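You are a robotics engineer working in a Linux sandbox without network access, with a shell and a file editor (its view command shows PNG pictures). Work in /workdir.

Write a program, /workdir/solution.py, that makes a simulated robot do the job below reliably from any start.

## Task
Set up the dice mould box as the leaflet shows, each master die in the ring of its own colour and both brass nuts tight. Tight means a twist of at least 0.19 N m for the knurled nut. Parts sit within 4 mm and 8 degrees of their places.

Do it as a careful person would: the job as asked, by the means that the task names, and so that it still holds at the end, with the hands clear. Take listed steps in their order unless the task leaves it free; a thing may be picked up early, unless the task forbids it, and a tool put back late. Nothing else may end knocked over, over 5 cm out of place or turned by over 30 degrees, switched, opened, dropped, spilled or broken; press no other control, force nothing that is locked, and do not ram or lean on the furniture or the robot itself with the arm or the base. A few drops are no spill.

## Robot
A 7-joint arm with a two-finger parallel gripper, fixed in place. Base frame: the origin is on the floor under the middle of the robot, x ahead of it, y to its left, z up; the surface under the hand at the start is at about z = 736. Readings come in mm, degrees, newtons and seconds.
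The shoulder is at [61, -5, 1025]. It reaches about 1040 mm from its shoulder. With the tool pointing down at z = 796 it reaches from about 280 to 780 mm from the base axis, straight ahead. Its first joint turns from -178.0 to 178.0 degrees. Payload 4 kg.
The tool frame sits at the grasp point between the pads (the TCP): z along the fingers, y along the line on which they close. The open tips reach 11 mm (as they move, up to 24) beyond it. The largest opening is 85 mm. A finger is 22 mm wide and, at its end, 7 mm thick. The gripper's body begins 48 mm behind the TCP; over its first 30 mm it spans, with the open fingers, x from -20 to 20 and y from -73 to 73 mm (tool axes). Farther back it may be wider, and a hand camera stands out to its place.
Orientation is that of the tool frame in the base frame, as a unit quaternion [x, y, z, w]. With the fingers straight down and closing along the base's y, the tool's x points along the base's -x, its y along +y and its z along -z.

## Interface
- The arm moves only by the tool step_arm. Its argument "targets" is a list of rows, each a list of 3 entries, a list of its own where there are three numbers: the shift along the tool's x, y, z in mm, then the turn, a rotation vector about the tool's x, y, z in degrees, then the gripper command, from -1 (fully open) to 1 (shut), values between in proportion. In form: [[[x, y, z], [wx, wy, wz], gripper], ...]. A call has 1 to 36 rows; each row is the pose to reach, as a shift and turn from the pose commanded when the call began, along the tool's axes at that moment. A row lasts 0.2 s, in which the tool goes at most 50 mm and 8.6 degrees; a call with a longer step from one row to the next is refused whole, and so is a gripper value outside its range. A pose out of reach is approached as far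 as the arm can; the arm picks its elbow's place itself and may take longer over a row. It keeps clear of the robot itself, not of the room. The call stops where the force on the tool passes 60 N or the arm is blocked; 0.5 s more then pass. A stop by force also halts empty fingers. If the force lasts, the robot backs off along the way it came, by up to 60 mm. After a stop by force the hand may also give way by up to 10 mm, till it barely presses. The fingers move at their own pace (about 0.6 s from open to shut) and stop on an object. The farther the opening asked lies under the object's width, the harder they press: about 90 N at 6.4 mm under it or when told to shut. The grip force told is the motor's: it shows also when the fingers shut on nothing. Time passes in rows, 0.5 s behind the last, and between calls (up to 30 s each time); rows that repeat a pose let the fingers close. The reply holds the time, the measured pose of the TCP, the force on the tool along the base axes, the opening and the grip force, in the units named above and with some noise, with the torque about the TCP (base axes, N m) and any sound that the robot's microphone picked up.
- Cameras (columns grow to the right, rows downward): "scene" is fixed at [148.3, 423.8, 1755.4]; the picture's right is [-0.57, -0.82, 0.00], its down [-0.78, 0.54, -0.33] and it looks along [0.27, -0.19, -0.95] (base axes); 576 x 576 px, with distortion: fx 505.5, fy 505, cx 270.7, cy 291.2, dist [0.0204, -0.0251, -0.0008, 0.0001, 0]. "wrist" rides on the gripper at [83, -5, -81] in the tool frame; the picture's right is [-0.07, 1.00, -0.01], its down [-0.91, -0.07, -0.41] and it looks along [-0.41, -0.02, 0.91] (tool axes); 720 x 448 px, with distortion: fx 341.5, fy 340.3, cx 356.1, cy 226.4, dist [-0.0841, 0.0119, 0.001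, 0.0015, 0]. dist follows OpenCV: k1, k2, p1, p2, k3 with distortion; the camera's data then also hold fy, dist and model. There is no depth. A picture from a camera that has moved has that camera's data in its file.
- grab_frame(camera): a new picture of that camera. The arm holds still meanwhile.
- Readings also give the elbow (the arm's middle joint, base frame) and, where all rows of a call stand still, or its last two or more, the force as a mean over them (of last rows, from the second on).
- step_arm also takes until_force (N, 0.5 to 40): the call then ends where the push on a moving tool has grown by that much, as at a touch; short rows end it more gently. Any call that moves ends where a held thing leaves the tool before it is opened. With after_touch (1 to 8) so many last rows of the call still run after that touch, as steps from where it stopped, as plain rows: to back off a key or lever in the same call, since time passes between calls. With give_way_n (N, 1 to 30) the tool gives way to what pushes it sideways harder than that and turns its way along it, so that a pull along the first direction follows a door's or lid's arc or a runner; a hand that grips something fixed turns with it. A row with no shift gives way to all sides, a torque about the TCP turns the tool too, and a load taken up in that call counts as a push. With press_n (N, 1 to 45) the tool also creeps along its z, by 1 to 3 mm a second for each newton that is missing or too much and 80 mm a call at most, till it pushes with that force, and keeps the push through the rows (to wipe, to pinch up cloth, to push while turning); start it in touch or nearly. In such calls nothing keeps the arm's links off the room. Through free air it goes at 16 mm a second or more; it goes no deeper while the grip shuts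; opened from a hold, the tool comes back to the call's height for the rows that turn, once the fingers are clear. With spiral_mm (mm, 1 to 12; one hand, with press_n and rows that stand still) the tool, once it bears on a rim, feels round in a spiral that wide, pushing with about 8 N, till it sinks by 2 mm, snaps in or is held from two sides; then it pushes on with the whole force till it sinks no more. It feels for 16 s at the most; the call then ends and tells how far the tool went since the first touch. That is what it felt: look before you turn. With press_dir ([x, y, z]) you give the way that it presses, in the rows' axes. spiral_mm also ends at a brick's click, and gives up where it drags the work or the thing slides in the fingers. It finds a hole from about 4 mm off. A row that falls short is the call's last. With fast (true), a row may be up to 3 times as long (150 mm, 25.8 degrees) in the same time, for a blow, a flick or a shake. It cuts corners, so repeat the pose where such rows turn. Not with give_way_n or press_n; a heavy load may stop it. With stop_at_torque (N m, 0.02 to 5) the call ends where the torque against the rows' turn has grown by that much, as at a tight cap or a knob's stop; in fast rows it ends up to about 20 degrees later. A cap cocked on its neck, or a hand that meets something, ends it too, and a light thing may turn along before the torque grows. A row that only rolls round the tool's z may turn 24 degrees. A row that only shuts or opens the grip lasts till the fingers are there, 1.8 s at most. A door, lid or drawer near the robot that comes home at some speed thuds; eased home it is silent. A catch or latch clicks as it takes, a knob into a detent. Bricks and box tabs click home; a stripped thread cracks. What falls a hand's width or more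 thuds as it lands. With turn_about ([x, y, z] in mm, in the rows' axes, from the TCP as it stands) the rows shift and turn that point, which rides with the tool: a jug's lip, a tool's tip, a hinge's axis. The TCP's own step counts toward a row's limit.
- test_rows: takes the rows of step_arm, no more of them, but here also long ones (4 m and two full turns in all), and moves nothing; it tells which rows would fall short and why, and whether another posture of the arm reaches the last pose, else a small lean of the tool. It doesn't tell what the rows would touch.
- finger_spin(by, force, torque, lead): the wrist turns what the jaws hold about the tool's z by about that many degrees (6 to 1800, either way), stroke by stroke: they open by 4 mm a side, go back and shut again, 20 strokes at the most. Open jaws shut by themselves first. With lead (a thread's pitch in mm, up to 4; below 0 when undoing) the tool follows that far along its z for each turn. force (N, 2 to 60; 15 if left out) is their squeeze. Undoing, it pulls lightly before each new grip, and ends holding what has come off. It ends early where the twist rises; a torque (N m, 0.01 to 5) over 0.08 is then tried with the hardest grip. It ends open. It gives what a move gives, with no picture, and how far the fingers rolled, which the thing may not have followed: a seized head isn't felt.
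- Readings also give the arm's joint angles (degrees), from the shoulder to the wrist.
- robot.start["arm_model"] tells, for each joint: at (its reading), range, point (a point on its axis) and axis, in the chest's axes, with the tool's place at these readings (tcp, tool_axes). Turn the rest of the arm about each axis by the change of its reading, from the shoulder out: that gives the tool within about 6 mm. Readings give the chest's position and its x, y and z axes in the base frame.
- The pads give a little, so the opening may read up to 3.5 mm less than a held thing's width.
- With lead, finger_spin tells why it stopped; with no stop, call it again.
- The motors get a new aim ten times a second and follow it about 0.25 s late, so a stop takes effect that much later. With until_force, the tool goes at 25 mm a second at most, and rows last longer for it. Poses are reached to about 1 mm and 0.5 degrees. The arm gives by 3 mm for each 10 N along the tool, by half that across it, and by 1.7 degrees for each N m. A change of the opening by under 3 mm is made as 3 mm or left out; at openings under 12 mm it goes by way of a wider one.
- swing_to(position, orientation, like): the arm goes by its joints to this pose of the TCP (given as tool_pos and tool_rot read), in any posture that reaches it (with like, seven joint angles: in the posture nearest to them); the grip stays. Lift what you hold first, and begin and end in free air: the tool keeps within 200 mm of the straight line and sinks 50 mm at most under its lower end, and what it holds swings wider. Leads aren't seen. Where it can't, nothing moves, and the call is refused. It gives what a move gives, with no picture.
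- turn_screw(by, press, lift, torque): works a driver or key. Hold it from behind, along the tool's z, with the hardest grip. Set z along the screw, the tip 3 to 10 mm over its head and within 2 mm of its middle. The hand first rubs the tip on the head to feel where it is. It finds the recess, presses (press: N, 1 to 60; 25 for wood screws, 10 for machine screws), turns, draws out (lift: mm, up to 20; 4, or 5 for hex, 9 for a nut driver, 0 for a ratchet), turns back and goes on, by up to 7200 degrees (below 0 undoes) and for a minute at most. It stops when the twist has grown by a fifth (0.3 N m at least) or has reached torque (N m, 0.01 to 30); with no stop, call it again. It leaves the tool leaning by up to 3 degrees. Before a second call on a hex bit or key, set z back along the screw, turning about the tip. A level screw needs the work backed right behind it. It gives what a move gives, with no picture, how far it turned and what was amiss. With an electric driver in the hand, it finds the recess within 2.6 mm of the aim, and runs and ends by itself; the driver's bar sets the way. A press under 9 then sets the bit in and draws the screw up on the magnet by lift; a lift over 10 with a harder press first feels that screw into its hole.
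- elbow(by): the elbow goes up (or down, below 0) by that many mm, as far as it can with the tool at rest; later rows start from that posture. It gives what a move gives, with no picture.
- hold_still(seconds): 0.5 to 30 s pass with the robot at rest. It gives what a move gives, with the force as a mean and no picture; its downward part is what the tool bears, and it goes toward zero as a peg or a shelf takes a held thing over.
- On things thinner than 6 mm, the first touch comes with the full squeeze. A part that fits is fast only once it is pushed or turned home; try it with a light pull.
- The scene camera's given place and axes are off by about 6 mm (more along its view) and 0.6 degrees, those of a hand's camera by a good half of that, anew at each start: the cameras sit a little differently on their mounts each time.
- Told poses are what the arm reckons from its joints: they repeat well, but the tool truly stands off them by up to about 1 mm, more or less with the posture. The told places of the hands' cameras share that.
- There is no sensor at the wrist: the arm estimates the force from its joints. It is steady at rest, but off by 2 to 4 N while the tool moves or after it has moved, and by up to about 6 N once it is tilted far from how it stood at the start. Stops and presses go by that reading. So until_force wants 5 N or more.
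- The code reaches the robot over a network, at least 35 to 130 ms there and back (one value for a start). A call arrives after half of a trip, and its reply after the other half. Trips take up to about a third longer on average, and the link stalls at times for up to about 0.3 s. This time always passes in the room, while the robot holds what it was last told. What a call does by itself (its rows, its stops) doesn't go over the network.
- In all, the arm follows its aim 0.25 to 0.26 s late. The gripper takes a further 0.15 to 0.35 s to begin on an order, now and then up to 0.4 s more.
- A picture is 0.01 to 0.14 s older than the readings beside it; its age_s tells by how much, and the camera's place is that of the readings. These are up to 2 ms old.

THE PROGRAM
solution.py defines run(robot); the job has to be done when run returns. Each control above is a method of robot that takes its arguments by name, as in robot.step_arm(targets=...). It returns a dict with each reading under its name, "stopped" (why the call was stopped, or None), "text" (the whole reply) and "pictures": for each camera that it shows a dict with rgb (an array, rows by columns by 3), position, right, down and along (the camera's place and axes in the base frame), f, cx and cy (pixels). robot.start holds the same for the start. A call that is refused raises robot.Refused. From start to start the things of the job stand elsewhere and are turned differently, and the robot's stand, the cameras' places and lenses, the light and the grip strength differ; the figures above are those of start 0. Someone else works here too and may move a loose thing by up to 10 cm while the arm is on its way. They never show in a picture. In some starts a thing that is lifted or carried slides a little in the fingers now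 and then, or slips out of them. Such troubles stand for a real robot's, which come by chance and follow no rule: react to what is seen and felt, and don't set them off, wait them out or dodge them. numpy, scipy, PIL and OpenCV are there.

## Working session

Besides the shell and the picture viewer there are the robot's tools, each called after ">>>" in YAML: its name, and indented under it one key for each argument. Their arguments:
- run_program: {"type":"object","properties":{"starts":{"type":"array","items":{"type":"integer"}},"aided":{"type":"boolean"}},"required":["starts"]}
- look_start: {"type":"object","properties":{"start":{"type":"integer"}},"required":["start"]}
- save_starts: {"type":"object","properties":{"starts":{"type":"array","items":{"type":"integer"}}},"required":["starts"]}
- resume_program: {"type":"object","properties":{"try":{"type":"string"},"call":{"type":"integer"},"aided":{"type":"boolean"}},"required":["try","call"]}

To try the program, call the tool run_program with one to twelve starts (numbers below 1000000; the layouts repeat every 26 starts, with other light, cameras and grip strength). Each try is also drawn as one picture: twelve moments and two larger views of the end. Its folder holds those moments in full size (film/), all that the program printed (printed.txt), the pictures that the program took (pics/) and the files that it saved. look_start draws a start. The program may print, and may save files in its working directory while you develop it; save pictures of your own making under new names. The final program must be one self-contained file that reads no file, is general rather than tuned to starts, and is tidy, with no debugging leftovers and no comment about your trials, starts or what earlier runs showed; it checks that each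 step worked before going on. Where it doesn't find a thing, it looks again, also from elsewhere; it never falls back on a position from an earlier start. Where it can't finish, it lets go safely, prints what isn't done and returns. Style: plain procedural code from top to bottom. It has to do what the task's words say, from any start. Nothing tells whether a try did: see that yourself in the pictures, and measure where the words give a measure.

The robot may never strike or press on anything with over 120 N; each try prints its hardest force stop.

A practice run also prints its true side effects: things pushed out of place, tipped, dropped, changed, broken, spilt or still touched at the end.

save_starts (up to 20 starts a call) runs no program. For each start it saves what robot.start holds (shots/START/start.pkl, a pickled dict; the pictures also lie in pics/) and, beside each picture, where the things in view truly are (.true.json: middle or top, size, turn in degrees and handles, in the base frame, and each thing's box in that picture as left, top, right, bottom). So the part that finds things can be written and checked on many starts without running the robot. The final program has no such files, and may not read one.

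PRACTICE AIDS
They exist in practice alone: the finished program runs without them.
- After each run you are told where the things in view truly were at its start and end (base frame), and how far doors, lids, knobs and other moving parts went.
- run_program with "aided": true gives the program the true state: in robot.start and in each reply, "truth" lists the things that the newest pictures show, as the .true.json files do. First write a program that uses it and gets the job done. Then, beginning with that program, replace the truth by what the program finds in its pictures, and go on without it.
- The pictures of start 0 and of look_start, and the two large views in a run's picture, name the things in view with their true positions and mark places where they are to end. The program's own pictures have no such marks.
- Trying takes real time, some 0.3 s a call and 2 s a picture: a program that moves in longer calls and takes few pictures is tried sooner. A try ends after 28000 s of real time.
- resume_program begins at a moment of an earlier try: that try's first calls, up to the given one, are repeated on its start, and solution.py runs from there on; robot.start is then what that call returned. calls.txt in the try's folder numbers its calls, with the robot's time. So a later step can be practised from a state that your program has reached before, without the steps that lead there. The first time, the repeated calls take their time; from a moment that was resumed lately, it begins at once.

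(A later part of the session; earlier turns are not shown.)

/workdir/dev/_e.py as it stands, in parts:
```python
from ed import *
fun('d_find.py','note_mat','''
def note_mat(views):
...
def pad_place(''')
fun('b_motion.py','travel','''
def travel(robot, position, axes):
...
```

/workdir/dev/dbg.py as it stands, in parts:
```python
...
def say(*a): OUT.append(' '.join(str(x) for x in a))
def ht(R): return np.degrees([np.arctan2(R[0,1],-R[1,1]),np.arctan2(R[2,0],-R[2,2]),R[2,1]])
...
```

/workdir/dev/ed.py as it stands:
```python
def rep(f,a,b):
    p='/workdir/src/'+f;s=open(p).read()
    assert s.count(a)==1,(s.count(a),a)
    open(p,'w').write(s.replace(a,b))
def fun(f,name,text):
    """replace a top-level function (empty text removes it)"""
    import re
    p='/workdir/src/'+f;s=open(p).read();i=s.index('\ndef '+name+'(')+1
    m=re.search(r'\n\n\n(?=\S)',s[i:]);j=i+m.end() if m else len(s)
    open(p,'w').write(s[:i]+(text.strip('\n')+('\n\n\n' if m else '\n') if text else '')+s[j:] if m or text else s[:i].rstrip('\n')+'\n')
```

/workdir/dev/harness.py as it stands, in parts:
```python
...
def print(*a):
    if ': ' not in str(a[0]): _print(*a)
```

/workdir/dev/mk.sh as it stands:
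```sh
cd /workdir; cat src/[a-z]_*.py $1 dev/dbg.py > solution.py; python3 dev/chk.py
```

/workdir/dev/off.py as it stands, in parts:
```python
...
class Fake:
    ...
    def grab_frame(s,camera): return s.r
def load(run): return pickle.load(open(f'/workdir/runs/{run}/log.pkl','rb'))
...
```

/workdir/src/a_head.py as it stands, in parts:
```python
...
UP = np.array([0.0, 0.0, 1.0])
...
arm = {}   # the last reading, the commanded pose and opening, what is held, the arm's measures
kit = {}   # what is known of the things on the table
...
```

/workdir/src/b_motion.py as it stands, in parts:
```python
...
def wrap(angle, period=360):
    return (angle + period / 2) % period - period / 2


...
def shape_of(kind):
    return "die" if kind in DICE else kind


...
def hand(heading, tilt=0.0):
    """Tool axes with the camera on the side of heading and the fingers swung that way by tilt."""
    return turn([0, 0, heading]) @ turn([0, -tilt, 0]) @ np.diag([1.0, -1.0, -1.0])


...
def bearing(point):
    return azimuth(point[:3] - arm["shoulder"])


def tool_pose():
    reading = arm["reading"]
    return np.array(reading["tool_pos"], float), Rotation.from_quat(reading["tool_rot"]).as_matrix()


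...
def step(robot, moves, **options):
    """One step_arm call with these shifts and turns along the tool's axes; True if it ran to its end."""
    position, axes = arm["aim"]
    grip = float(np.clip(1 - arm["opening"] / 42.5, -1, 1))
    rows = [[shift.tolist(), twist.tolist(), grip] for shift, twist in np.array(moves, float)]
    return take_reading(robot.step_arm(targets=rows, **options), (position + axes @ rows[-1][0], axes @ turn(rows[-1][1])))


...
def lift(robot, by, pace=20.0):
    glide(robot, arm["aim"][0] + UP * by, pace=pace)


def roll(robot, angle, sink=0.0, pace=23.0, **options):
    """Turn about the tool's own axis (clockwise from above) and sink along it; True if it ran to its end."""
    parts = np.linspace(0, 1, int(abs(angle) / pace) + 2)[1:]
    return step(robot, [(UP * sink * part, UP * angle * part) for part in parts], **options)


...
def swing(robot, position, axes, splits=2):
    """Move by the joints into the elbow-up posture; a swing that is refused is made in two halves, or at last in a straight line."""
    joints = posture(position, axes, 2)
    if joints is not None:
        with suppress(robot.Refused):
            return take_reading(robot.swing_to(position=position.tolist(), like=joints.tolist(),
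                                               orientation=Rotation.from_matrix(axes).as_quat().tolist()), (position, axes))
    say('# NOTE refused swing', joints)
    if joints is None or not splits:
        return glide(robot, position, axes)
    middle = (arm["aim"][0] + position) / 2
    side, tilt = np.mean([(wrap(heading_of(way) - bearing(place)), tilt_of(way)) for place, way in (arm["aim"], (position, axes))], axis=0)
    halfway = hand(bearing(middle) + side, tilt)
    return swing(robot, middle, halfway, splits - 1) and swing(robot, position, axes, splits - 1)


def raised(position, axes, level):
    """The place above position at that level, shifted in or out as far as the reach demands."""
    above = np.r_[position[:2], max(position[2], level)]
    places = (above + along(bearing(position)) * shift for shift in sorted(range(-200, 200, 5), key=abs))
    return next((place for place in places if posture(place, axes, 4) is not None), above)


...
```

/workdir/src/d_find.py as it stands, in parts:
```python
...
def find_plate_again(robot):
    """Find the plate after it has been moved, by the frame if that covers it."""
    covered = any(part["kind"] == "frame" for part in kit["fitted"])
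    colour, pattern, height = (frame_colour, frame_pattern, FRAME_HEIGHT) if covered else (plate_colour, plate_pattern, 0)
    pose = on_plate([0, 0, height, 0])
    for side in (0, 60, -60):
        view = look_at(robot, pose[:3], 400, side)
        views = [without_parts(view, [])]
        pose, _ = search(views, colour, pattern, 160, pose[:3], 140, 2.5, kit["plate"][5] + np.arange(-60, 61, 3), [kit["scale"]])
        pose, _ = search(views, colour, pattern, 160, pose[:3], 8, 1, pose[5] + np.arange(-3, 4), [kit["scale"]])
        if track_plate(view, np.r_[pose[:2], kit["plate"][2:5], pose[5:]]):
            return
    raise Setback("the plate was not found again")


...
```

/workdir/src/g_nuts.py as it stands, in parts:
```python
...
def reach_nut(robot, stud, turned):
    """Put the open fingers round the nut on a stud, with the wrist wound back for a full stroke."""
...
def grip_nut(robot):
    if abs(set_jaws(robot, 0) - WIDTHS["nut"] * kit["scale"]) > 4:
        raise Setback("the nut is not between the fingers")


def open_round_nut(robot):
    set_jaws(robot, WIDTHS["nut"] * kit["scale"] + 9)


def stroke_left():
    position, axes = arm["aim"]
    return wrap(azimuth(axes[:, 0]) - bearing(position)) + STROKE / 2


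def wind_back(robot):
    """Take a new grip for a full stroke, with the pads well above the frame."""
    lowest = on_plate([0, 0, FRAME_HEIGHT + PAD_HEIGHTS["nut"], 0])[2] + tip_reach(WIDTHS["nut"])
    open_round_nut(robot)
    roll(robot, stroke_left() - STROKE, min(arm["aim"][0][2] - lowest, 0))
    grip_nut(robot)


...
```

```bash
cd /workdir; cat dev/x2.py | head -40; for r in 009 010 011 012 013 014; do echo $r; grep -h -i 'finge' runs/${r}_start0/trace.txt runs/${r}_start0/printed.txt 2>/dev/null | cut -c1-420 | head -6; done
```

```text
def run(robot):
    learn_arm(robot.start)
    c=robot.start['pictures']['scene']
    kit.update(table=740.,scale=.97,loose=[],middle=c['position']+c['along']*(740-c['position'][2])/c['along'][2])
    V=look_round(robot);learn_light(V)
    find_plate(robot,V);note_parts(V);s=kit['scale']
    def replate(v):
        pl,share=fit([v],greyness,plate_edges,kit['plate'],[3,3,.5,0,0,1,0],(6,3,2));say('plate',(pl-kit['plate'])[[0,1,2,5]],round(share,2));kit['plate'][[0,1,5]]=pl[[0,1,5]];return pl
    def hold(P,A):
        p,R=tool_pose();return R.T@(P-p),R.T@A
    def toolfor(P,A,held):
        R=A@held[1].T;return P-R@held[0],R
    def seat(p,R,depth):
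        say('target',p,ht(R))
        glide(robot,p+UP*2,R,pace=8)
        glide(robot,p-UP*(depth+4),pace=1,until_force=6)
        d=p[2]-tool_pose()[0][2];say('depth',d)
        if d<2.5:
            follow(robot,[arm['aim']]*5,press_n=10,spiral_mm=2);say('depth',p[2]-tool_pose()[0][2])
        snapshot(robot)
    rack,sc=search(V,rack_colour,rack_pattern,170,kit['middle']+UP*16,550,3,range(0,180,4),[s])
    frame,sc=search(V,frame_colour,frame_pattern,170,kit['middle']+UP*8,550,3,range(0,180,4),[s])
    rack[2]=kit['table']+16*s;frame[2]=kit['table']+8*s;rack[5]-=180
    travel(robot,*viewpoint(rack[:3],300,bearing(rack[:3]),0));v=snapshot(robot)
    rack,sc=search([v],rack_colour,rack_pattern,170,rack[:3],20,1,rack[5]+np.arange(-5,6),[s])
    rack,share=fit([v],warmth,rack_edges,rack,[3,3,.3,0,0,2,0],(6,3,2));say('rack',rack,sc,share)
    for slot,spot,yaw in [(2,(0,GROOVE[1]),0),(3,(0,-GROOVE[1]),0),(0,(GROOVE[0],0),90),(1,(-GROOVE[0],0),90)]:
        P=placed(rack,[0,(slot-1.5)*42,-12]);R=hand(rack[5]+180)
        set_jaws(robot,22);travel(robot,P+UP*100,R);v=snapshot(robot)
        r2,share=fit([v],warmth,rack_edges,rack,[1,1,.3,0,0,.3,0],(4,2));say('rack',r2-rack,share)
        glide(robot,P+UP*56,pace=15);set_jaws(robot,0)
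        held=hold(P,np.eye(3));held[0][1]=0;held=(held[0],np.diag([1.,-1,-1]));say(held[0])
        glide(robot,P+UP*76,pace=5)
        arm['hanging']=35
        p,R=toolfor(placed(kit['plate'],np.r_[spot,0]),turn([0,0,kit['plate'][5]+yaw]),held)
        travel(robot,p+UP*12,R);pl=replate(snapshot(robot))
        p,R=toolfor(placed(pl,np.r_[spot,0]),turn([0,0,pl[5]+yaw]),held)
        seat(p,R,6)
        set_jaws(robot,16);glide(robot,arm['aim'][0]+UP*60);replate(snapshot(robot))
    set_jaws(robot,30)
009
137 finge  {'by': 1800, 'force': 20, 'torque': 0.25, 'lead': 1} t 215.8 p 593.4 150.0 839.5 h 15.9 -0.0 0.1 F 1.6 -1.3 1.0 T 0.04 0.15 0.18 w 25.3 86.4 fingers rolled: 0.0 strokes: 0 stopped: the grip shut on nothing
156 finge  {'by': 1800, 'force': 20, 'torque': 0.25, 'lead': 1} t 313.1 p 380.8 119.1 835.0 h -93.1 0.0 0.2 F 0.9 0.1 1.4 T -0.09 0.02 0.04 w 12.8 0.0 fingers rolled: 473.0 strokes: 9
158 finge  {'by': 1800, 'force': 20, 'torque': 0.25, 'lead': 1} t 385.0 p 381.0 119.5 836.0 h -103.4 -0.3 0.4 F 1.2 -1.7 0.3 T 0.12 0.01 0.03 w 12.8 0.1 fingers rolled: 550.0 strokes: 8
160 finge  {'by': 1800, 'force': 20, 'torque': 0.25, 'lead': 1} t 467.2 p 381.4 118.7 835.3 h -77.4 -0.4 0.4 F -0.1 0.0 -0.5 T -0.08 -0.2 0.09 w 12.8 0.2 fingers rolled: 293.0 strokes: 9 stopped: the twist at the wrist rose to the torque asked for
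010
4 finge  {'by': 720, 'force': 20, 'torque': 0.25, 'lead': 1} t 272.8 p 593.0 149.2 834.8 h -164.1 0.1 0.2 F 0.9 -1.4 -0.7 T 0.05 -0.06 0.12 w 37.6 0.1 fingers rolled: 720.0 strokes: 5
6 finge  {'by': 720, 'force': 20, 'torque': 0.25, 'lead': 1} t 332.1 p 593.5 150.4 834.4 h -164.3 -0.6 -0.1 F 0.3 -1.3 0.6 T -0.01 0.04 -0.01 w 36.3 0.1 fingers rolled: 720.0 strokes: 5
8 finge  {'by': 720, 'force': 20, 'torque': 0.25, 'lead': 1} t 392.3 p 592.7 152.0 834.0 h -164.2 -0.6 -0.9 F 1.9 -2.0 0.5 T 0.16 0.2 0.01 w 37.2 0.0 fingers rolled: 720.0 strokes: 5
10 finge  {'by': 720, 'force': 20, 'torque': 0.25, 'lead': 1} t 450.9 p 593.7 152.0 832.6 h -164.6 -0.6 -0.9 F 1.4 -0.8 0.6 T 0.07 -0.05 0.06 w 35.2 0.1 fingers rolled: 720.0 strokes: 5
011
012
013
014
```

```bash
cd /workdir; for r in runs/02[2-7]*; do grep -q 'NOTE turned' $r/trace.txt && echo $r && grep -E 'twists|NOTE turned' $r/trace.txt | cut -c1-110 | sed -E 's/([0-9]\.[0-9]{2})[0-9]+/\1/g' | tr '\n' ' ' | sed 's/# //g' | cut -c1-600 && echo; done | head -30
```

```text
runs/022_start101
twists OK [0.49, 0.37, 0.48, 0.35, 0.4, 0.58, 0.57] NOTE turned 1963.61 62.33 twists OK [0.67, 0.69, 0.71] NOTE turned 1776.96 62.63 twists OK [0.35, 0.44, 0.39, 0.3, 0.42, 0.36, 0.34, 0.32] NOTE turned 2053.29 61.72 

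runs/022_start102
twists OK [0.12, 0.09, 0.15, 0.19, 0.06, 0.31, 0.23, 0.27, 0.38, 0.22, 0.4, 0.56, 0.6] NOTE turned 2089.18 61.19 twists [0.02, 0.18, 0.52, 0.43, 0.23, 0.23, 0.03, -0.11] twists OK [0.5, 0.99] NOTE turned 2044.13 58.22 twists OK [0.22, 0.16, 0.22, 0.21, 0.26, 0.53, 0.48, 0.59] NOTE turned 2129.81 61.51 

runs/022_start103
twists [0.24, 0.25, 0.29, 0.37, 0.28, 0.23, 0.16, 0.13, 0.03] twists OK [0.56, 0.57, 0.58] NOTE turned 2237.92 60.77 twists [0.22, 0.11, 0.15, 0.09] twists [0.2, 0.19, 0.16, 0.2, 0.15, 0.11, 0.15, 0.0] twists OK [0.67, 0.78] NOTE turned 2166.62 61.36 twists OK [0.42, 0.51, 0.65] NOTE turned 2273.06 61.27 

runs/022_start109
twists [-0.01, -0.09, -0.12, -0.05] twists OK [0.01, 0.28, 0.35, 0.15, 0.22, 0.29, 0.1, 0.17, 0.18, 0.24, 0.35, 0.28, 0.25, 0.26, 0.28, 0.29, 0. NOTE turned 2658.55 59.37 twists OK [0.33, 0.27, 0.32, 0.46, 0.43, 0.45, 0.32, 0.41] NOTE turned 1610.52 64.57 twists OK [0.03, 0.05, 0.22, 0.29, 0.24, 0.14, 0.19, 0.41, 0.39, 0.46, 0.41, 0.46, 0.37] NOTE turned 2736.32 62.75 

runs/022_start110
twists [0.13, 0.22, 0.07, 0.05] twists [0.02, -0.01, 0.09, 0.16] twists OK [0.03, 0.19, 0.11, 0.24, 0.18, 0.12, 0.25, 0.26, 0.37, 0.26, 0.33, 0.35, 0.34, 0.29, 0.35, 0.42, 0 NOTE turned 2715.13 59.01 

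runs/022_start112
twists [0.15, 0.29, 0.06, 0.1, 0.16] twists OK [0.23, 0.21, 0.2, 0.26, 0.32, 0.4, 0.19, 0.2, 0.36, 0.42, 0.37, 0.45, 0.65] NOTE turned 2316.44 59.77 twists OK [-0.1, 0.46, 0.28, 0.41, -0.1, 0.29, 0.46, 0.35, 0.68] NOTE turned 2181.06 60.51 twists [0.1, -0.02, 0.23, 0.27, 0.46, 0.08, 0.21, 0.37, 0.04, -0.16] twists OK [0.77] NOTE turned 2577.59 58.93 

runs/027_start104
twists OK [0.16, 0.13, 0.16, 0.18, 0.21, 0.16, 0.28, 0.3, 0.19, 0.31, 0.35] NOTE turned 2303.13 61.41 twists OK [0.25, 0.11, 0.0, 0.27, 0.22, 0.14, 0.28, 0.25, 0.35, 0.23, 0.36, 0.19, 0.23, 0.4, 0.34, 0.42, 0.5 NOTE turned 2162.43 62.07 twists OK [0.27, 0.31, 0.22, 0.32, 0.42, 0.44, 0.51] NOTE turned 2324.85 62.07 
```

```bash
cd /workdir; grep -h -B3 'did not get there' runs/034*/trace.txt | sed -E 's/ F .* w / w /; s/step_ //' | cut -c1-260 | head -24
```

```text
# NOTE refused swing [-13.43  54.6    0.    27.99   2.33  96.46 -67.51]
# NOTE refused swing None
71 cycle/rearrange/set_down  t 153.7 p 690.9 -183.8 999.4 h 46.9 -13.2 2.4 w 51.9 49.9 out of reach, approached as far as the arm can: row 8 (row 8: joint 4, 6 at its end (1 is at the shoulder); short by 1.0 mm and 6.0 degrees)
# SETBACK cycle the arm did not get there
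--
# NOTE refused swing [-18.07  37.61   0.    51.57 -17.1  101.39 -59.28]
# NOTE refused swing None
125 cycle/rearrange/set_down  t 295.7 p 580.7 -39.3 1073.0 h 17.9 -19.1 0.5 w 51.7 42.5 out of reach, approached as far as the arm can: row 11 (row 11: joint 6 at its end (1 is at the shoulder); short by 3.0 mm and 8.0 degrees)
# SETBACK cycle the arm did not get there
--
# NOTE refused swing [-29.06  61.54   0.    20.88 -17.82 107.51 -62.48]
# NOTE refused swing None
320 cycle/rearrange/set_down  t 785.8 p 687.2 -359.0 975.2 h 78.6 -20.3 0.4 w 51.9 49.9 out of reach, approached as far as the arm can: row 3 (row 3: joint 4 at its end (1 is at the shoulder); short by 3.0 mm and 4.0 degrees)
# SETBACK cycle the arm did not get there
--
# NOTE refused swing [-40.78  63.74   0.    23.57   1.08 113.05  -0.56]
# NOTE refused swing None
324 let_go/set_down  t 795.2 p 654.4 -352.9 983.7 h 59.8 -20.5 1.4 w 51.9 49.8 out of reach, approached as far as the arm can: row 2 (row 2: joint 4 at its end (1 is at the shoulder); short by 5.0 mm and 4.0 degrees)
# SETBACK cycle the arm did not get there
--
# NOTE refused swing [-127.03   61.05    0.     19.38  -18.03  109.38  -63.17]
# NOTE refused swing None
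309 cycle/rearrange/set_down  t 735.8 p -232.3 -535.9 989.0 h -61.7 -20.1 -2.8 w 54.7 19.9 out of reach, approached as far as the arm can: row 2 (row 2: joint 6 at its end (1 is at the shoulder); short by 3.0 mm and 7.0 degrees)
# SETBACK cycle the arm did not get there
```

```bash
cd /workdir; sed -n '1,60p;155,334p' src/c_camera.py
```

```text
# ---------------------------------------------------------------- the hand camera

def snapshot(robot):
    picture = robot.grab_frame(camera="wrist")["pictures"]["wrist"]
    view = dict(picture, rgb=(picture["rgb"] * arm["balance"]).astype(np.float32),
                open=np.ones(picture["rgb"].shape[:2], np.float32))
    position, axes = tool_pose()
    return masked(view, [box_corners(low - arm["mount_doubt"], high + arm["mount_doubt"]) @ axes.T + position
                         for low, high in hand_boxes(arm["reading"]["gripper_width"])[:6]])


def masked(view, clouds):
    """The view without what these convex bodies hide."""
    hidden = np.zeros(view["open"].shape, np.uint8)
    for cloud in clouds:
        cv2.fillConvexPoly(hidden, cv2.convexHull(project(view, cloud).round().astype(np.int32)), 1)
    return dict(view, open=view["open"] * (1 - hidden))


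def camera_pose(view):
    axes = np.array([view["right"], view["down"], view["along"]]).T
    return view["position"] + axes @ arm["mount_error"][:3], axes @ turn(arm["mount_error"][3:])


def project(view, points):
    origin, axes = camera_pose(view)
    local = (points - origin) @ axes
    x, y = (np.clip(local[..., i] / np.maximum(local[..., 2], 1), -2, 2) for i in (0, 1))
    k1, k2, p1, p2, k3 = view["dist"]
    r2 = np.minimum(x * x + y * y, 2.5)
    gain = 1 + r2 * (k1 + r2 * (k2 + r2 * k3))
    return np.stack([view["f"] * (x * gain + 2 * p1 * x * y + p2 * (r2 + 2 * x * x)) + view["cx"],
                     view["fy"] * (y * gain + p1 * (r2 + 2 * y * y) + 2 * p2 * x * y) + view["cy"]], -1)


def unproject(view, pixels, height):
    """The points at this height that the pixels show."""
    lens = np.array([[view["f"], 0, view["cx"]], [0, view["fy"], view["cy"]], [0, 0, 1]])
    flat = cv2.undistortPoints(np.array(pixels, float).reshape(-1, 1, 2), lens, np.array(view["dist"], float))[:, 0]
    origin, axes = camera_pose(view)
    rays = np.c_[flat, np.ones(len(flat))] @ axes.T
    return origin + rays * (height - origin[2]) / np.minimum(rays[:, 2:], -0.05)


def sample(image, pixels):
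    pixels = pixels.astype(np.float32)
    return cv2.remap(image, pixels[..., 0], pixels[..., 1], cv2.INTER_LINEAR)


def viewpoint(target, distance, heading, pitch):
    """The tool pose from which the camera looks at target, pitch degrees off the vertical."""
    sight = arm["camera_axes"][:, 2]
    axes = hand(heading, pitch + np.degrees(np.arctan2(-sight[0], sight[2])))
    return target - axes @ (arm["camera"] + sight * distance), axes


# ---------------------------------------------------------------- colours

# ---------------------------------------------------------------- fitting shapes to pictures

def top_view(views, colour, centre, half, cell, slope=LEVEL):
    """How much of a colour lies in a plane round centre: 1 for all, -1 for none, 0 where unseen."""
    steps = np.arange(-half, half + cell / 2, cell)
    grid = np.stack(np.meshgrid(steps, steps), -1) @ slope.T[:2] + centre
    total, seen = 0, 0
    for view in views:
        pixels = project(view, grid)
        total = total + sample((2 * colour(view) - 1) * view["open"], pixels)
        seen = seen + sample(view["open"], pixels)
    return grid, total / np.maximum(seen, 1)


def search(views, colour, pattern, size, centre, radius, cell, yaws, scales, slope=LEVEL):
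    """The pose within radius of centre at which a flat pattern agrees best, and that agreement."""
    rim = int(size / cell)
    grid, picture = top_view(views, colour, centre, radius + rim * cell, cell, slope)
    x, y = np.meshgrid(np.arange(-rim, rim + 1) * cell, np.arange(-rim, rim + 1) * cell)
    best = (None, -1.0)
    for yaw in yaws:
        cos, sin, _ = along(yaw)
        for scale in scales:
            template = pattern((x * cos + y * sin) / scale, (y * cos - x * sin) / scale).astype(np.float32)
            _, score, _, (column, row) = cv2.minMaxLoc(cv2.matchTemplate(picture, template / abs(template).sum(), cv2.TM_CCORR))
            if score > best[1]:
                best = np.r_[pose_from(grid[row + rim, column + rim], slope @ turn(UP * yaw))[:6], scale], score
    return best


def within(x, y, half):
    return 1.0 * ((abs(x) < half[0]) & (abs(y) < half[1]))


def plate_pattern(x, y):
    groove = within(x, y, GROOVE + 3) - within(x, y, GROOVE - 3)
    return 2 * within(x, y, PLATE) - within(x, y, PLATE + 14) - 2 * groove - within(x, y, (70, 35))


def ring_pattern(x, y):
    off = abs(np.min([np.hypot(x - a, y - b) for a, b in SOCKETS], axis=0) - 13.4)
    return 1.0 * (off < 1.6) - 1.0 * ((off > 2.2) & (off < 3.8))


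def frame_pattern(x, y):
    return 2 * (within(x, y, FRAME) - within(x, y, WINDOW)) - within(x, y, FRAME + 12) + within(x, y, WINDOW - 12)


def rack_pattern(x, y):
    return 2 * within(x, y, RACK) - within(x, y, RACK + 16) - 0.7 * within(x, y, RACK - 16)


def wall_top_pattern(x, y):
    return sum(3 * within(x, y - slot, WALLS[kind]) - within(x, y - slot, WALLS[kind] + [9, 5, 0]) for kind, slot in SLOTS)


def face_pattern(half):
    rim = min(3 + half.min(), 12)
    return lambda x, y: within(x, y, half) * np.prod(1 + rim / half) - within(x, y, half + rim)


def hollow(edges):
    return edges * [1, 1, 1, -1, -1, -1]


def slab_outline(view, pose, edges, thickness):
    """A slab's outline runs along its underside wherever the camera sees its side."""
    eye = (camera_pose(view)[0] - pose[:3]) @ axes_of(pose) / pose[6]
    facing = ((eye - edges[:, :3]) * edges[:, 3:]).sum(axis=1) > 0
    return edges - np.outer(facing, [0, 0, thickness, 0, 0, 0])


def plate_edges(view, pose):
    return np.vstack([rectangle_edges(PLATE), hollow(rectangle_edges(GROOVE + 2.75)), rectangle_edges(GROOVE - 2.75)] +
                     [hollow(circle_edges(socket, 14.9)) for socket in SOCKETS])


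def frame_edges(view, pose):
    edges = np.vstack([rectangle_edges(FRAME, 3), hollow(rectangle_edges(WINDOW, 3))] +
                      [hollow(circle_edges(stud, 3.6, count=12)) for stud in STUDS])
    return slab_outline(view, pose, edges[abs(edges[:, 0]) > 38], FRAME_THICKNESS)


def wall_edges(kind, pose):
    """The outline of the face that a wall turns upward, as rows of point, normal and tangent."""
    rise = axes_of(pose)[2] * [1, 3, 1]
    face = np.roll(LEVEL, 2 - abs(rise).argmax(), axis=0) * np.sign(rise[abs(rise).argmax()])
    half = abs(face @ WALLS[kind])
    points, normals = np.hsplit(rectangle_edges(half[:2]), 2)
    return np.hstack([(points + UP * half[2]) @ face, normals @ face, np.cross(normals, UP) @ face])


def wall_top_edges(view, pose):
    return np.vstack([rectangle_edges(WALLS[kind][:2]) + [0, slot, 0, 0, 0, 0] for kind, slot in SLOTS])


def pad_edges():
    """The outline of the wide open pads in tool axes, as rows of point, normal and tangent."""
    return np.array([[-11, y, z, -1, 0, 0, 0, 0, 1] for y in (-42.9, 42.9) for z in np.linspace(-17, 7, 20)] +
                    [[x, y, 10.7, 0, 0, 1, 1, 0, 0] for y in (-42.9, 42.9) for x in np.linspace(-7, 7, 20)])


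def hull_edges(view, pose, cloud, count=60):
    """The outline of a convex body, as rows of point, normal and tangent."""
    pixels = project(view, placed(pose, cloud)).astype(np.float32)
    ring = cv2.convexHull(pixels, returnPoints=False)[:, 0]
    ring = np.r_[ring, ring[0]]
    way = np.r_[0, np.cumsum(np.linalg.norm(np.diff(pixels[ring], axis=0), axis=1) + 1e-6)]
    stops = np.interp((np.arange(count) + 0.5) / count * way[-1], way, np.arange(len(ring)))
    sides = np.diff(cloud[ring], axis=0)[stops.astype(int)]
    points = cloud[ring][stops.astype(int)] + sides * (stops % 1)[:, None]
    return np.c_[points, points - cloud.mean(axis=0), sides]


def round_edges(view, pose, kind):
    """The outline of a cone, a nut's head or top face, or what a die leaves in view of its foot."""
    if kind == "nut" and upright(pose):
        radius, height = PROFILES["nut"][0][1]
        return np.vstack([circle_edges((0, 0), radius, height, 48), hollow(circle_edges((0, 0), 3.1, height))])
    edges = hull_edges(view, pose, pieces(kind)[0])
    if kind not in DICE:
        return edges
    sights = edges[:, :3] - (camera_pose(view)[0] - pose[:3]) @ axes_of(pose) / pose[6]
    off_head = np.linalg.norm(np.cross(sights, edges[:, :3] - [0, 0, 30]), axis=1) / np.linalg.norm(sights, axis=1)
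    return edges[off_head >= min(12.5, np.quantile(off_head, 0.7))]


def find_edges(view, image, pose, edges, reach):
    """Where the image falls most steeply within reach pixels of each edge point."""
    pose = view.get("anchor", pose)
    tangents = np.cross(edges[:, 3:], UP) if edges.shape[1] == 6 else edges[:, 6:]
    pixels = project(view, placed(pose, edges[:, :3]))
    normals = (project(view, placed(pose, edges[:, :3] + 0.1 * tangents)) - pixels)[:, ::-1] * [1, -1]
    outward = project(view, placed(pose, edges[:, :3] + 0.1 * edges[:, 3:6])) - pixels
    normals *= (np.sign((normals * outward).sum(axis=1)) / (np.linalg.norm(normals, axis=1) + 1e-9))[:, None]
    steps = np.arange(-reach - 2, reach + 2.01, 0.25)
    probes = pixels[:, None] + normals[:, None] * steps[:, None]
    aside = normals[:, None, ::-1] * [1, -1]
    profile = sum(sample(image, probes + aside * shift) for shift in (-1, 0, 1)) / 3
    fall = -4 * gaussian_filter1d(profile, 3, axis=1, order=1)
    index = np.arange(len(edges))
    peak = 8 + fall[:, 8:-8].argmax(axis=1)
    before, top, after = (fall[index, peak + shift] for shift in (-1, 0, 1))
    good = (top > before) & (top >= after) & (top > 2.0) & (sample(view["open"], probes)[index, peak] > 0.99)
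    good &= ((probes[:, [0, -1]] > 1) & (probes[:, [0, -1]] < np.array(image.shape[::-1]) - 2)).all(axis=(1, 2))
    offset = steps[peak] + 0.125 * (after - before) / np.maximum(2 * top - before - after, 1e-6)
    visible = sample(view["open"], pixels[None])[0] > 0.99
    return edges[good, :6], (pixels + normals * offset[:, None])[good], normals[good], edges[visible, :6]


def fit(views, shade, edges_of, guess, spread, reaches=(5, 3, 2), calibrate=False):
    """Refine a pose (and, to calibrate, the camera's mount) on the edges of shade(view).

    spread tells how far each value of the guess may be off; 0 fixes it.
    Returns the pose and the share of the visible outline that was found, lengthwise and crosswise.
    """
    images = [shade(view) for view in views]
    start = np.r_[guess, arm["mount_error"]]
    spread = np.r_[spread, np.array([5, 5, 5, 0.6, 0.6, 0.6]) * calibrate]
    free = np.eye(len(start))[spread > 0] * spread
    change = np.zeros(len(free))
    for reach in reaches:
        pose = (start + change @ free)[:7]
        found = [find_edges(view, image, pose, edges_of(view, pose), reach) for view, image in zip(views, images)]

        def misses(trial):
            values = start + trial @ free
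            arm["mount_error"] = values[7:]
            return np.concatenate([((project(view, placed(view.get("anchor", values), edges[:, :3])) - pixels) * normals).sum(axis=1)
                                   for view, (edges, pixels, normals, _) in zip(views, found)])

        for _ in range(6):
            miss = misses(change)
            slopes = np.array([misses(change + 0.01 * step) - miss for step in np.eye(len(free))]) / 0.01
            weighted = slopes / (1 + (miss / (0.25 * reach)) ** 2)
            change = change - np.linalg.solve(weighted @ slopes.T + np.eye(len(free)), weighted @ miss + change)
        fitting = abs(misses(change)) < 1
    hits, visible = (np.bincount(abs(edges[:, 3]) > abs(edges[:, 4]), minlength=2) for edges in
                     (np.vstack([item[0] for item in found])[fitting], np.vstack([item[3] for item in found])))
    return (start + change @ free)[:7], min(hits.sum() / max(visible.sum(), 10), *((hits + 4) / (visible + 4)))
```

```bash
cd /workdir; for r in runs/034*; do grep -h -B7 'did not get there' $r/trace.txt | sed -E 's/ F .* w / w /; s/step_ //; s/out of reach, approached as far as the arm can//' | cut -c1-170; done | head -30; python3 - <<'E'
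import pickle
s=pickle.load(open('shots/0/start.pkl','rb'));print(s['arm_model']['range'])
E
```

```text
67 cycle/rearrange/take {'until_force': 9} t 146.9 p 687.6 -192.9 773.7 h 102.4 -20.0 -0.2 w 63.1 0.0
68 cycle/rearrange/take/set_jaws/roll  t 148.1 p 687.6 -192.5 773.9 h 102.4 -19.9 -0.3 w 51.9 50.5
69 cycle/rearrange/take/lift  t 149.3 p 687.6 -192.5 793.6 h 102.3 -20.0 -0.2 w 51.9 49.5
70 cycle/rearrange/set_down  t 151.3 p 687.8 -192.3 999.3 h 102.4 -19.8 -0.3 w 51.9 49.2
# NOTE refused swing [-13.43  54.6    0.    27.99   2.33  96.46 -67.51]
# NOTE refused swing None
71 cycle/rearrange/set_down  t 153.7 p 690.9 -183.8 999.4 h 46.9 -13.2 2.4 w 51.9 49.9 : row 8 (row 8: joint 4, 6 at its end (1 is at the shoulder); short by 1.0 mm and 6
# SETBACK cycle the arm did not get there
--
121 cycle/rearrange/take {'until_force': 9} t 287.7 p 583.9 -10.2 774.4 h 96.1 -19.9 2.1 w 63.1 0.0
122 cycle/rearrange/take/set_jaws/roll  t 288.9 p 584.0 -9.7 774.4 h 96.1 -19.9 2.1 w 51.7 41.5
123 cycle/rearrange/take/lift  t 290.1 p 584.4 -9.4 794.7 h 96.1 -19.8 2.2 w 51.7 42.1
124 cycle/rearrange/set_down  t 292.8 p 583.2 -9.3 1072.0 h 96.1 -19.8 2.2 w 51.7 42.0
# NOTE refused swing [-18.07  37.61   0.    51.57 -17.1  101.39 -59.28]
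# NOTE refused swing None
125 cycle/rearrange/set_down  t 295.7 p 580.7 -39.3 1073.0 h 17.9 -19.1 0.5 w 51.7 42.5 : row 11 (row 11: joint 6 at its end (1 is at the shoulder); short by 3.0 mm and 8
# SETBACK cycle the arm did not get there
--
316 cycle/rearrange/take {'until_force': 9} t 779.4 p 692.8 -376.7 773.3 h 98.0 -19.9 0.1 w 63.1 0.1
317 cycle/rearrange/take/set_jaws/roll  t 780.5 p 692.9 -376.5 773.7 h 98.0 -19.9 0.1 w 51.9 50.0
318 cycle/rearrange/take/lift  t 781.7 p 693.5 -375.8 793.8 h 98.0 -19.9 0.1 w 51.9 49.2
319 cycle/rearrange/set_down  t 784.0 p 693.6 -375.5 975.8 h 98.0 -19.9 0.1 w 51.9 49.9
# NOTE refused swing [-29.06  61.54   0.    20.88 -17.82 107.51 -62.48]
# NOTE refused swing None
320 cycle/rearrange/set_down  t 785.8 p 687.2 -359.0 975.2 h 78.6 -20.3 0.4 w 51.9 49.9 : row 3 (row 3: joint 4 at its end (1 is at the shoulder); short by 3.0 mm and 4.0
# SETBACK cycle the arm did not get there
--
# NOTE refused swing [-26.28  64.31   0.    22.66   0.65 113.35  -0.33]
# NOTE refused swing None
322 let_go/set_down  t 788.9 p 676.6 -351.3 983.5 h 71.3 -20.4 1.1 w 51.9 50.1 : row 2 (row 2: joint 4 at its end (1 is at the shoulder); short by 9.0 mm and 8.0 degrees)
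[[-175.0, 175.0], [-126.0, 126.0], [-175.0, 175.0], [2.0, 145.0], [-175.0, 175.0], [-117.0, 117.0], [-175.0, 175.0]]
```

```bash
cd /workdir; cp -r src src_bak4; cd dev; python3 - <<'E'
from ed import *
rep('b_motion.py','''    halfway = hand(bearing(middle) + side, tilt)
    return swing(robot, middle, halfway, splits - 1)''','''    halfway = hand(bearing(middle) + side, max(tilt, 0))
    return swing(robot, raised(middle, halfway, 0), halfway, splits - 1)''')
rep('d_find.py','pose[:3], 140, 2.5, kit["plate"][5] + np.arange(-60, 61, 3)','pose[:3], 200, 2.5, kit["plate"][5] + np.arange(-87, 88, 3)')
E
cat > x11.py <<'E'
def things(r):
    T=r['truth'];return T if isinstance(T,list) else T['things']
def tp(robot):
    T=things(robot.r.grab_frame(camera='wrist'));robot.n+=1
    if not any(t['name']=='mould plate' for t in T): T=T+things(robot.r.grab_frame(camera='scene'));robot.n+=1
    P=[t for t in T if t['name']=='mould plate'];F=[t for t in T if 'frame' in t['name']]
    N=[t for t in T if 'nut' in t['name'] and np.linalg.norm(tool_pose()[0][:2]-t['centre'][:2])<40]
    if not kit.get('told'): kit['told']=1;say('@raw',P,F,N)
    P=P or F
    return (P[0]['yaw'] if P else 0),(N[0]['yaw'] if N else 0),(N[0]['centre'] if N else 0),(F[0].get('tilt') if F else '')
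def show(robot,tag):
    r=arm['reading'];t=tp(robot);say('@',tag,'p',*r['tool_pos'],'h',*ht(tool_pose()[1]).round(1),'F',*r['force'],'T',r['torque'][2],'g',r['grip_force'],'pl',*t);return t
def bias(robot):
    T=[]
    for i in range(24): roll(robot,2*(-1)**(i//3));T.append(arm['reading']['torque'][2])
    say('@ bias',np.mean(T).round(3),np.std(T).round(3),T);return np.mean(T)
def pressed(robot,press,rows):
    step(robot,[(UP*0,UP*a) for a in rows],**(dict(press_n=press) if press else {}))
def experiment(robot,nut):
    reach_nut(robot,nut['stud'],nut['turned']);b=bias(robot);grip_nut(robot);bias(robot)
    y0=show(robot,'start')[0];pressed(robot,22,[0]*8);show(robot,'pressed');T=[]
    for i in range(60):
        if stroke_left()<20:
            pressed(robot,1,[0]*8);arm['aim']=(tool_pose()[0],arm['aim'][1]);wind_back(robot);pressed(robot,22,[0]*8)
        pressed(robot,22,[8,16]);nut['turned']+=16;T.append(arm['reading']['torque'][2]-b)
        if abs(wrap(show(robot,'t %d'%nut['turned'])[0]-y0))>10 or np.mean(T[-2:])>0.8: break
    pressed(robot,1,[0]*8)
    for press in (0,10,20,30):
        open_round_nut(robot);lift(robot,55);reach_nut(robot,nut['stud'],nut['turned']);grip_nut(robot);show(robot,'grip');pressed(robot,press,[0]*8);show(robot,'pressed')
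        for j in range(3):
            T=[]
            for k in range(4): pressed(robot,press,[1]);T.append(arm['reading']['torque'][2])
            show(robot,'press %d %s'%(press,np.round(T-b,2)))
        pressed(robot,min(press,1),[0]*8)
    open_round_nut(robot);lift(robot,55)
_steps=steps
def steps():
    S=[s for s in _steps() if not(s[1] is fit_part and shape_of(s[2]) in('die','cone')) and s[1] is not review]
    return S[:-3]+[('second',work_nut,S[-3][2],0.),('experiment',experiment,S[-3][2])]
ATTEMPTS=5
E
cd ..; sh dev/mk.sh dev/x11.py
```

```text
(no output)
```

>>> run_program:
  starts: [204,201,104]
  aided: true

```text
start 204: the program ran to its end; ended at 853 s after 529 calls; force stops 0; side effects: none; picture: runs/035_start204/film.png
truly, at the start (base frame, mm): mould plate middle [202.0, -445.0, 789.0], turned 107.0 degrees; four-sided master die middle [632.0, -348.0, 766.0], turned -179.0 degrees; six-sided master die middle [602.0, -403.0, 771.0], turned -112.0 degrees; eight-sided master die middle [541.0, -238.0, 770.0], turned -114.0 degrees; ten-sided master die middle [647.0, -558.0, 769.0], turned -129.0 degrees; percentile master die middle [336.0, -428.0, 769.0], turned 130.0 degrees; twelve-sided master die middle [521.0, -325.0, 769.0], turned -174.0 degrees; twenty-sided master die middle [565.0, -509.0, 770.0], turned 178.0 degrees; register cone middle [452.0, -436.0, 760.0], turned 158.0 degrees; register cone middle [334.0, -564.0, 760.0], turned -29.0 degrees; register cone middle [412.0, -459.0, 760.0], turned 0.0 degrees; register cone middle [369.0, -384.0, 760.0], turned -51.0 degrees; short mould wall middle [58.0, -662.0, 780.0], turned -141.0 degrees; short mould wall middle [82.0, -693.0, 780.0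], turned -141.0 degrees; long mould wall middle [107.0, -723.0, 780.0], turned -141.0 degrees; long mould wall middle [131.0, -754.0, 780.0], turned -141.0 degrees
truly, at the end (base frame, mm): mould plate middle [271.0, -451.0, 789.0], turned 69.0 degrees; four-sided master die middle [632.0, -348.0, 766.0], turned -179.0 degrees; six-sided master die middle [602.0, -403.0, 771.0], turned -112.0 degrees; eight-sided master die middle [541.0, -238.0, 770.0], turned -114.0 degrees; ten-sided master die middle [647.0, -558.0, 769.0], turned -129.0 degrees; percentile master die middle [356.0, -436.0, 769.0], turned 133.0 degrees; twelve-sided master die middle [521.0, -325.0, 769.0], turned -174.0 degrees; twenty-sided master die middle [565.0, -509.0, 770.0], turned 178.0 degrees; register cone middle [452.0, -436.0, 760.0], turned 158.0 degrees; register cone middle [334.0, -564.0, 760.0], turned -29.0 degrees; register cone middle [412.0, -459.0, 760.0], turned 0.0 degrees; register cone middle [371.0, -385.0, 760.0], turned -51.0 degrees; short mould wall middle [242.0, -530.0, 783.0], turned -21.0 degrees; short mould wall middle [301.0, -373.0, 783.0], turned -21.0 degrees; long mould wall middle [317.0, -469.0, 783.0], turned -111.0 degrees; clamp frame middle [271.0, -452.0, 819.0], turned -111.0 degrees
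The mould box is set up and both nuts are tight.
real 1094

start 201: the program ran to its end; ended at 1020 s after 638 calls; force stops 0; side effects: none; picture: runs/035_start201/film.png
truly, at the start (base frame, mm): mould plate middle [547.0, 211.0, 773.0], turned -77.0 degrees; four-sided master die middle [483.0, 509.0, 751.0], turned 76.0 degrees; six-sided master die middle [465.0, 397.0, 755.0], turned -52.0 degrees; eight-sided master die middle [606.0, 472.0, 754.0], turned 10.0 degrees; ten-sided master die middle [419.0, 445.0, 754.0], turned -140.0 degrees; percentile master die middle [749.0, 503.0, 754.0], turned -52.0 degrees; twelve-sided master die middle [414.0, 189.0, 754.0], turned 152.0 degrees; twenty-sided master die middle [385.0, 102.0, 754.0], turned -155.0 degrees; register cone middle [624.0, 542.0, 745.0], turned -158.0 degrees; register cone middle [790.0, 228.0, 745.0], turned 38.0 degrees; register cone middle [590.0, 431.0, 745.0], turned -152.0 degrees; register cone middle [543.0, 443.0, 745.0], turned -95.0 degrees; short mould wall middle [535.0, -76.0, 764.0], turned -85.0 degrees; short mould wall middle [574.0, -73.0, 764.0], turned -85.0 degrees; long mould wall middle [613.0, -69.0, 764.0], turned -85.0 degrees; long mould wall middle [652.0, -65.0, 764.0], turned -85.0 degrees
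truly, at the end (base frame, mm): mould plate middle [548.0, 212.0, 773.0], turned -77.0 degrees; four-sided master die middle [483.0, 509.0, 751.0], turned 76.0 degrees; six-sided master die middle [465.0, 397.0, 755.0], turned -52.0 degrees; eight-sided master die middle [606.0, 472.0, 754.0], turned 10.0 degrees; ten-sided master die middle [419.0, 445.0, 754.0], turned -140.0 degrees; percentile master die middle [749.0, 503.0, 754.0], turned -52.0 degrees; twelve-sided master die middle [414.0, 189.0, 754.0], turned 152.0 degrees; twenty-sided master die middle [385.0, 102.0, 754.0], turned -155.0 degrees; register cone middle [624.0, 542.0, 745.0], turned -158.0 degrees; register cone middle [790.0, 228.0, 745.0], turned 38.0 degrees; register cone middle [590.0, 431.0, 745.0], turned -152.0 degrees; register cone middle [543.0, 443.0, 745.0], turned -95.0 degrees; short mould wall middle [530.0, 294.0, 768.0], turned 13.0 degrees; short mould wall middle [567.0, 130.0, 768.0], turned 13.0 degrees; long mould wall middle [500.0, 201.0, 768.0], turned 103.0 degrees; long mould wall middle [595.0, 223.0, 768.0], turned 103.0 degrees
The mould box is set up and both nuts are tight.
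real 1236

start 104: the program ran to its end; ended at 925 s after 606 calls; force stops 0; side effects: none; picture: runs/035_start104/film.png
truly, at the start (base frame, mm): mould plate middle [489.0, 135.0, 776.0], turned 8.0 degrees; four-sided master die middle [554.0, 571.0, 753.0], turned -100.0 degrees; six-sided master die middle [359.0, 445.0, 757.0], turned 152.0 degrees; eight-sided master die middle [537.0, 638.0, 756.0], turned -30.0 degrees; ten-sided master die middle [340.0, 527.0, 756.0], turned -93.0 degrees; percentile master die middle [663.0, 478.0, 756.0], turned -70.0 degrees; twelve-sided master die middle [316.0, 360.0, 756.0], turned 20.0 degrees; twenty-sided master die middle [620.0, 536.0, 757.0], turned -162.0 degrees; register cone middle [299.0, 445.0, 747.0], turned -60.0 degrees; register cone middle [487.0, 388.0, 747.0], turned 69.0 degrees; register cone middle [489.0, 499.0, 747.0], turned 55.0 degrees; register cone middle [689.0, 445.0, 747.0], turned -21.0 degrees; short mould wall middle [539.0, -76.0, 766.0], turned -83.0 degrees; short mould wall middle [578.0, -72.0, 766.0], turned -83.0 degrees; long mould wall middle [617.0, -67.0, 766.0], turned -83.0 degrees; long mould wall middle [656.0, -63.0, 766.0], turned -83.0 degrees
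truly, at the end (base frame, mm): mould plate middle [486.0, 107.0, 776.0], turned -8.0 degrees; four-sided master die middle [554.0, 571.0, 753.0], turned -100.0 degrees; six-sided master die middle [359.0, 445.0, 757.0], turned 152.0 degrees; eight-sided master die middle [537.0, 638.0, 756.0], turned -30.0 degrees; ten-sided master die middle [340.0, 527.0, 756.0], turned -93.0 degrees; percentile master die middle [663.0, 478.0, 756.0], turned -70.0 degrees; twelve-sided master die middle [316.0, 360.0, 756.0], turned 20.0 degrees; twenty-sided master die middle [620.0, 536.0, 757.0], turned -162.0 degrees; register cone middle [299.0, 445.0, 747.0], turned -60.0 degrees; register cone middle [487.0, 388.0, 747.0], turned 69.0 degrees; register cone middle [489.0, 499.0, 747.0], turned 55.0 degrees; register cone middle [689.0, 445.0, 747.0], turned -21.0 degrees; short mould wall middle [402.0, 118.0, 770.0], turned 82.0 degrees; short mould wall middle [571.0, 95.0, 770.0], turned 82.0 degrees; long mould wall middle [480.0, 58.0, 770.0], turned -8.0 degrees; long mould wall middle [494.0, 155.0, 770.0], turned -8.0 degrees
fitting a frame: it is not where it was seen
The mould box is set up and both nuts are tight.
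real 1206
```

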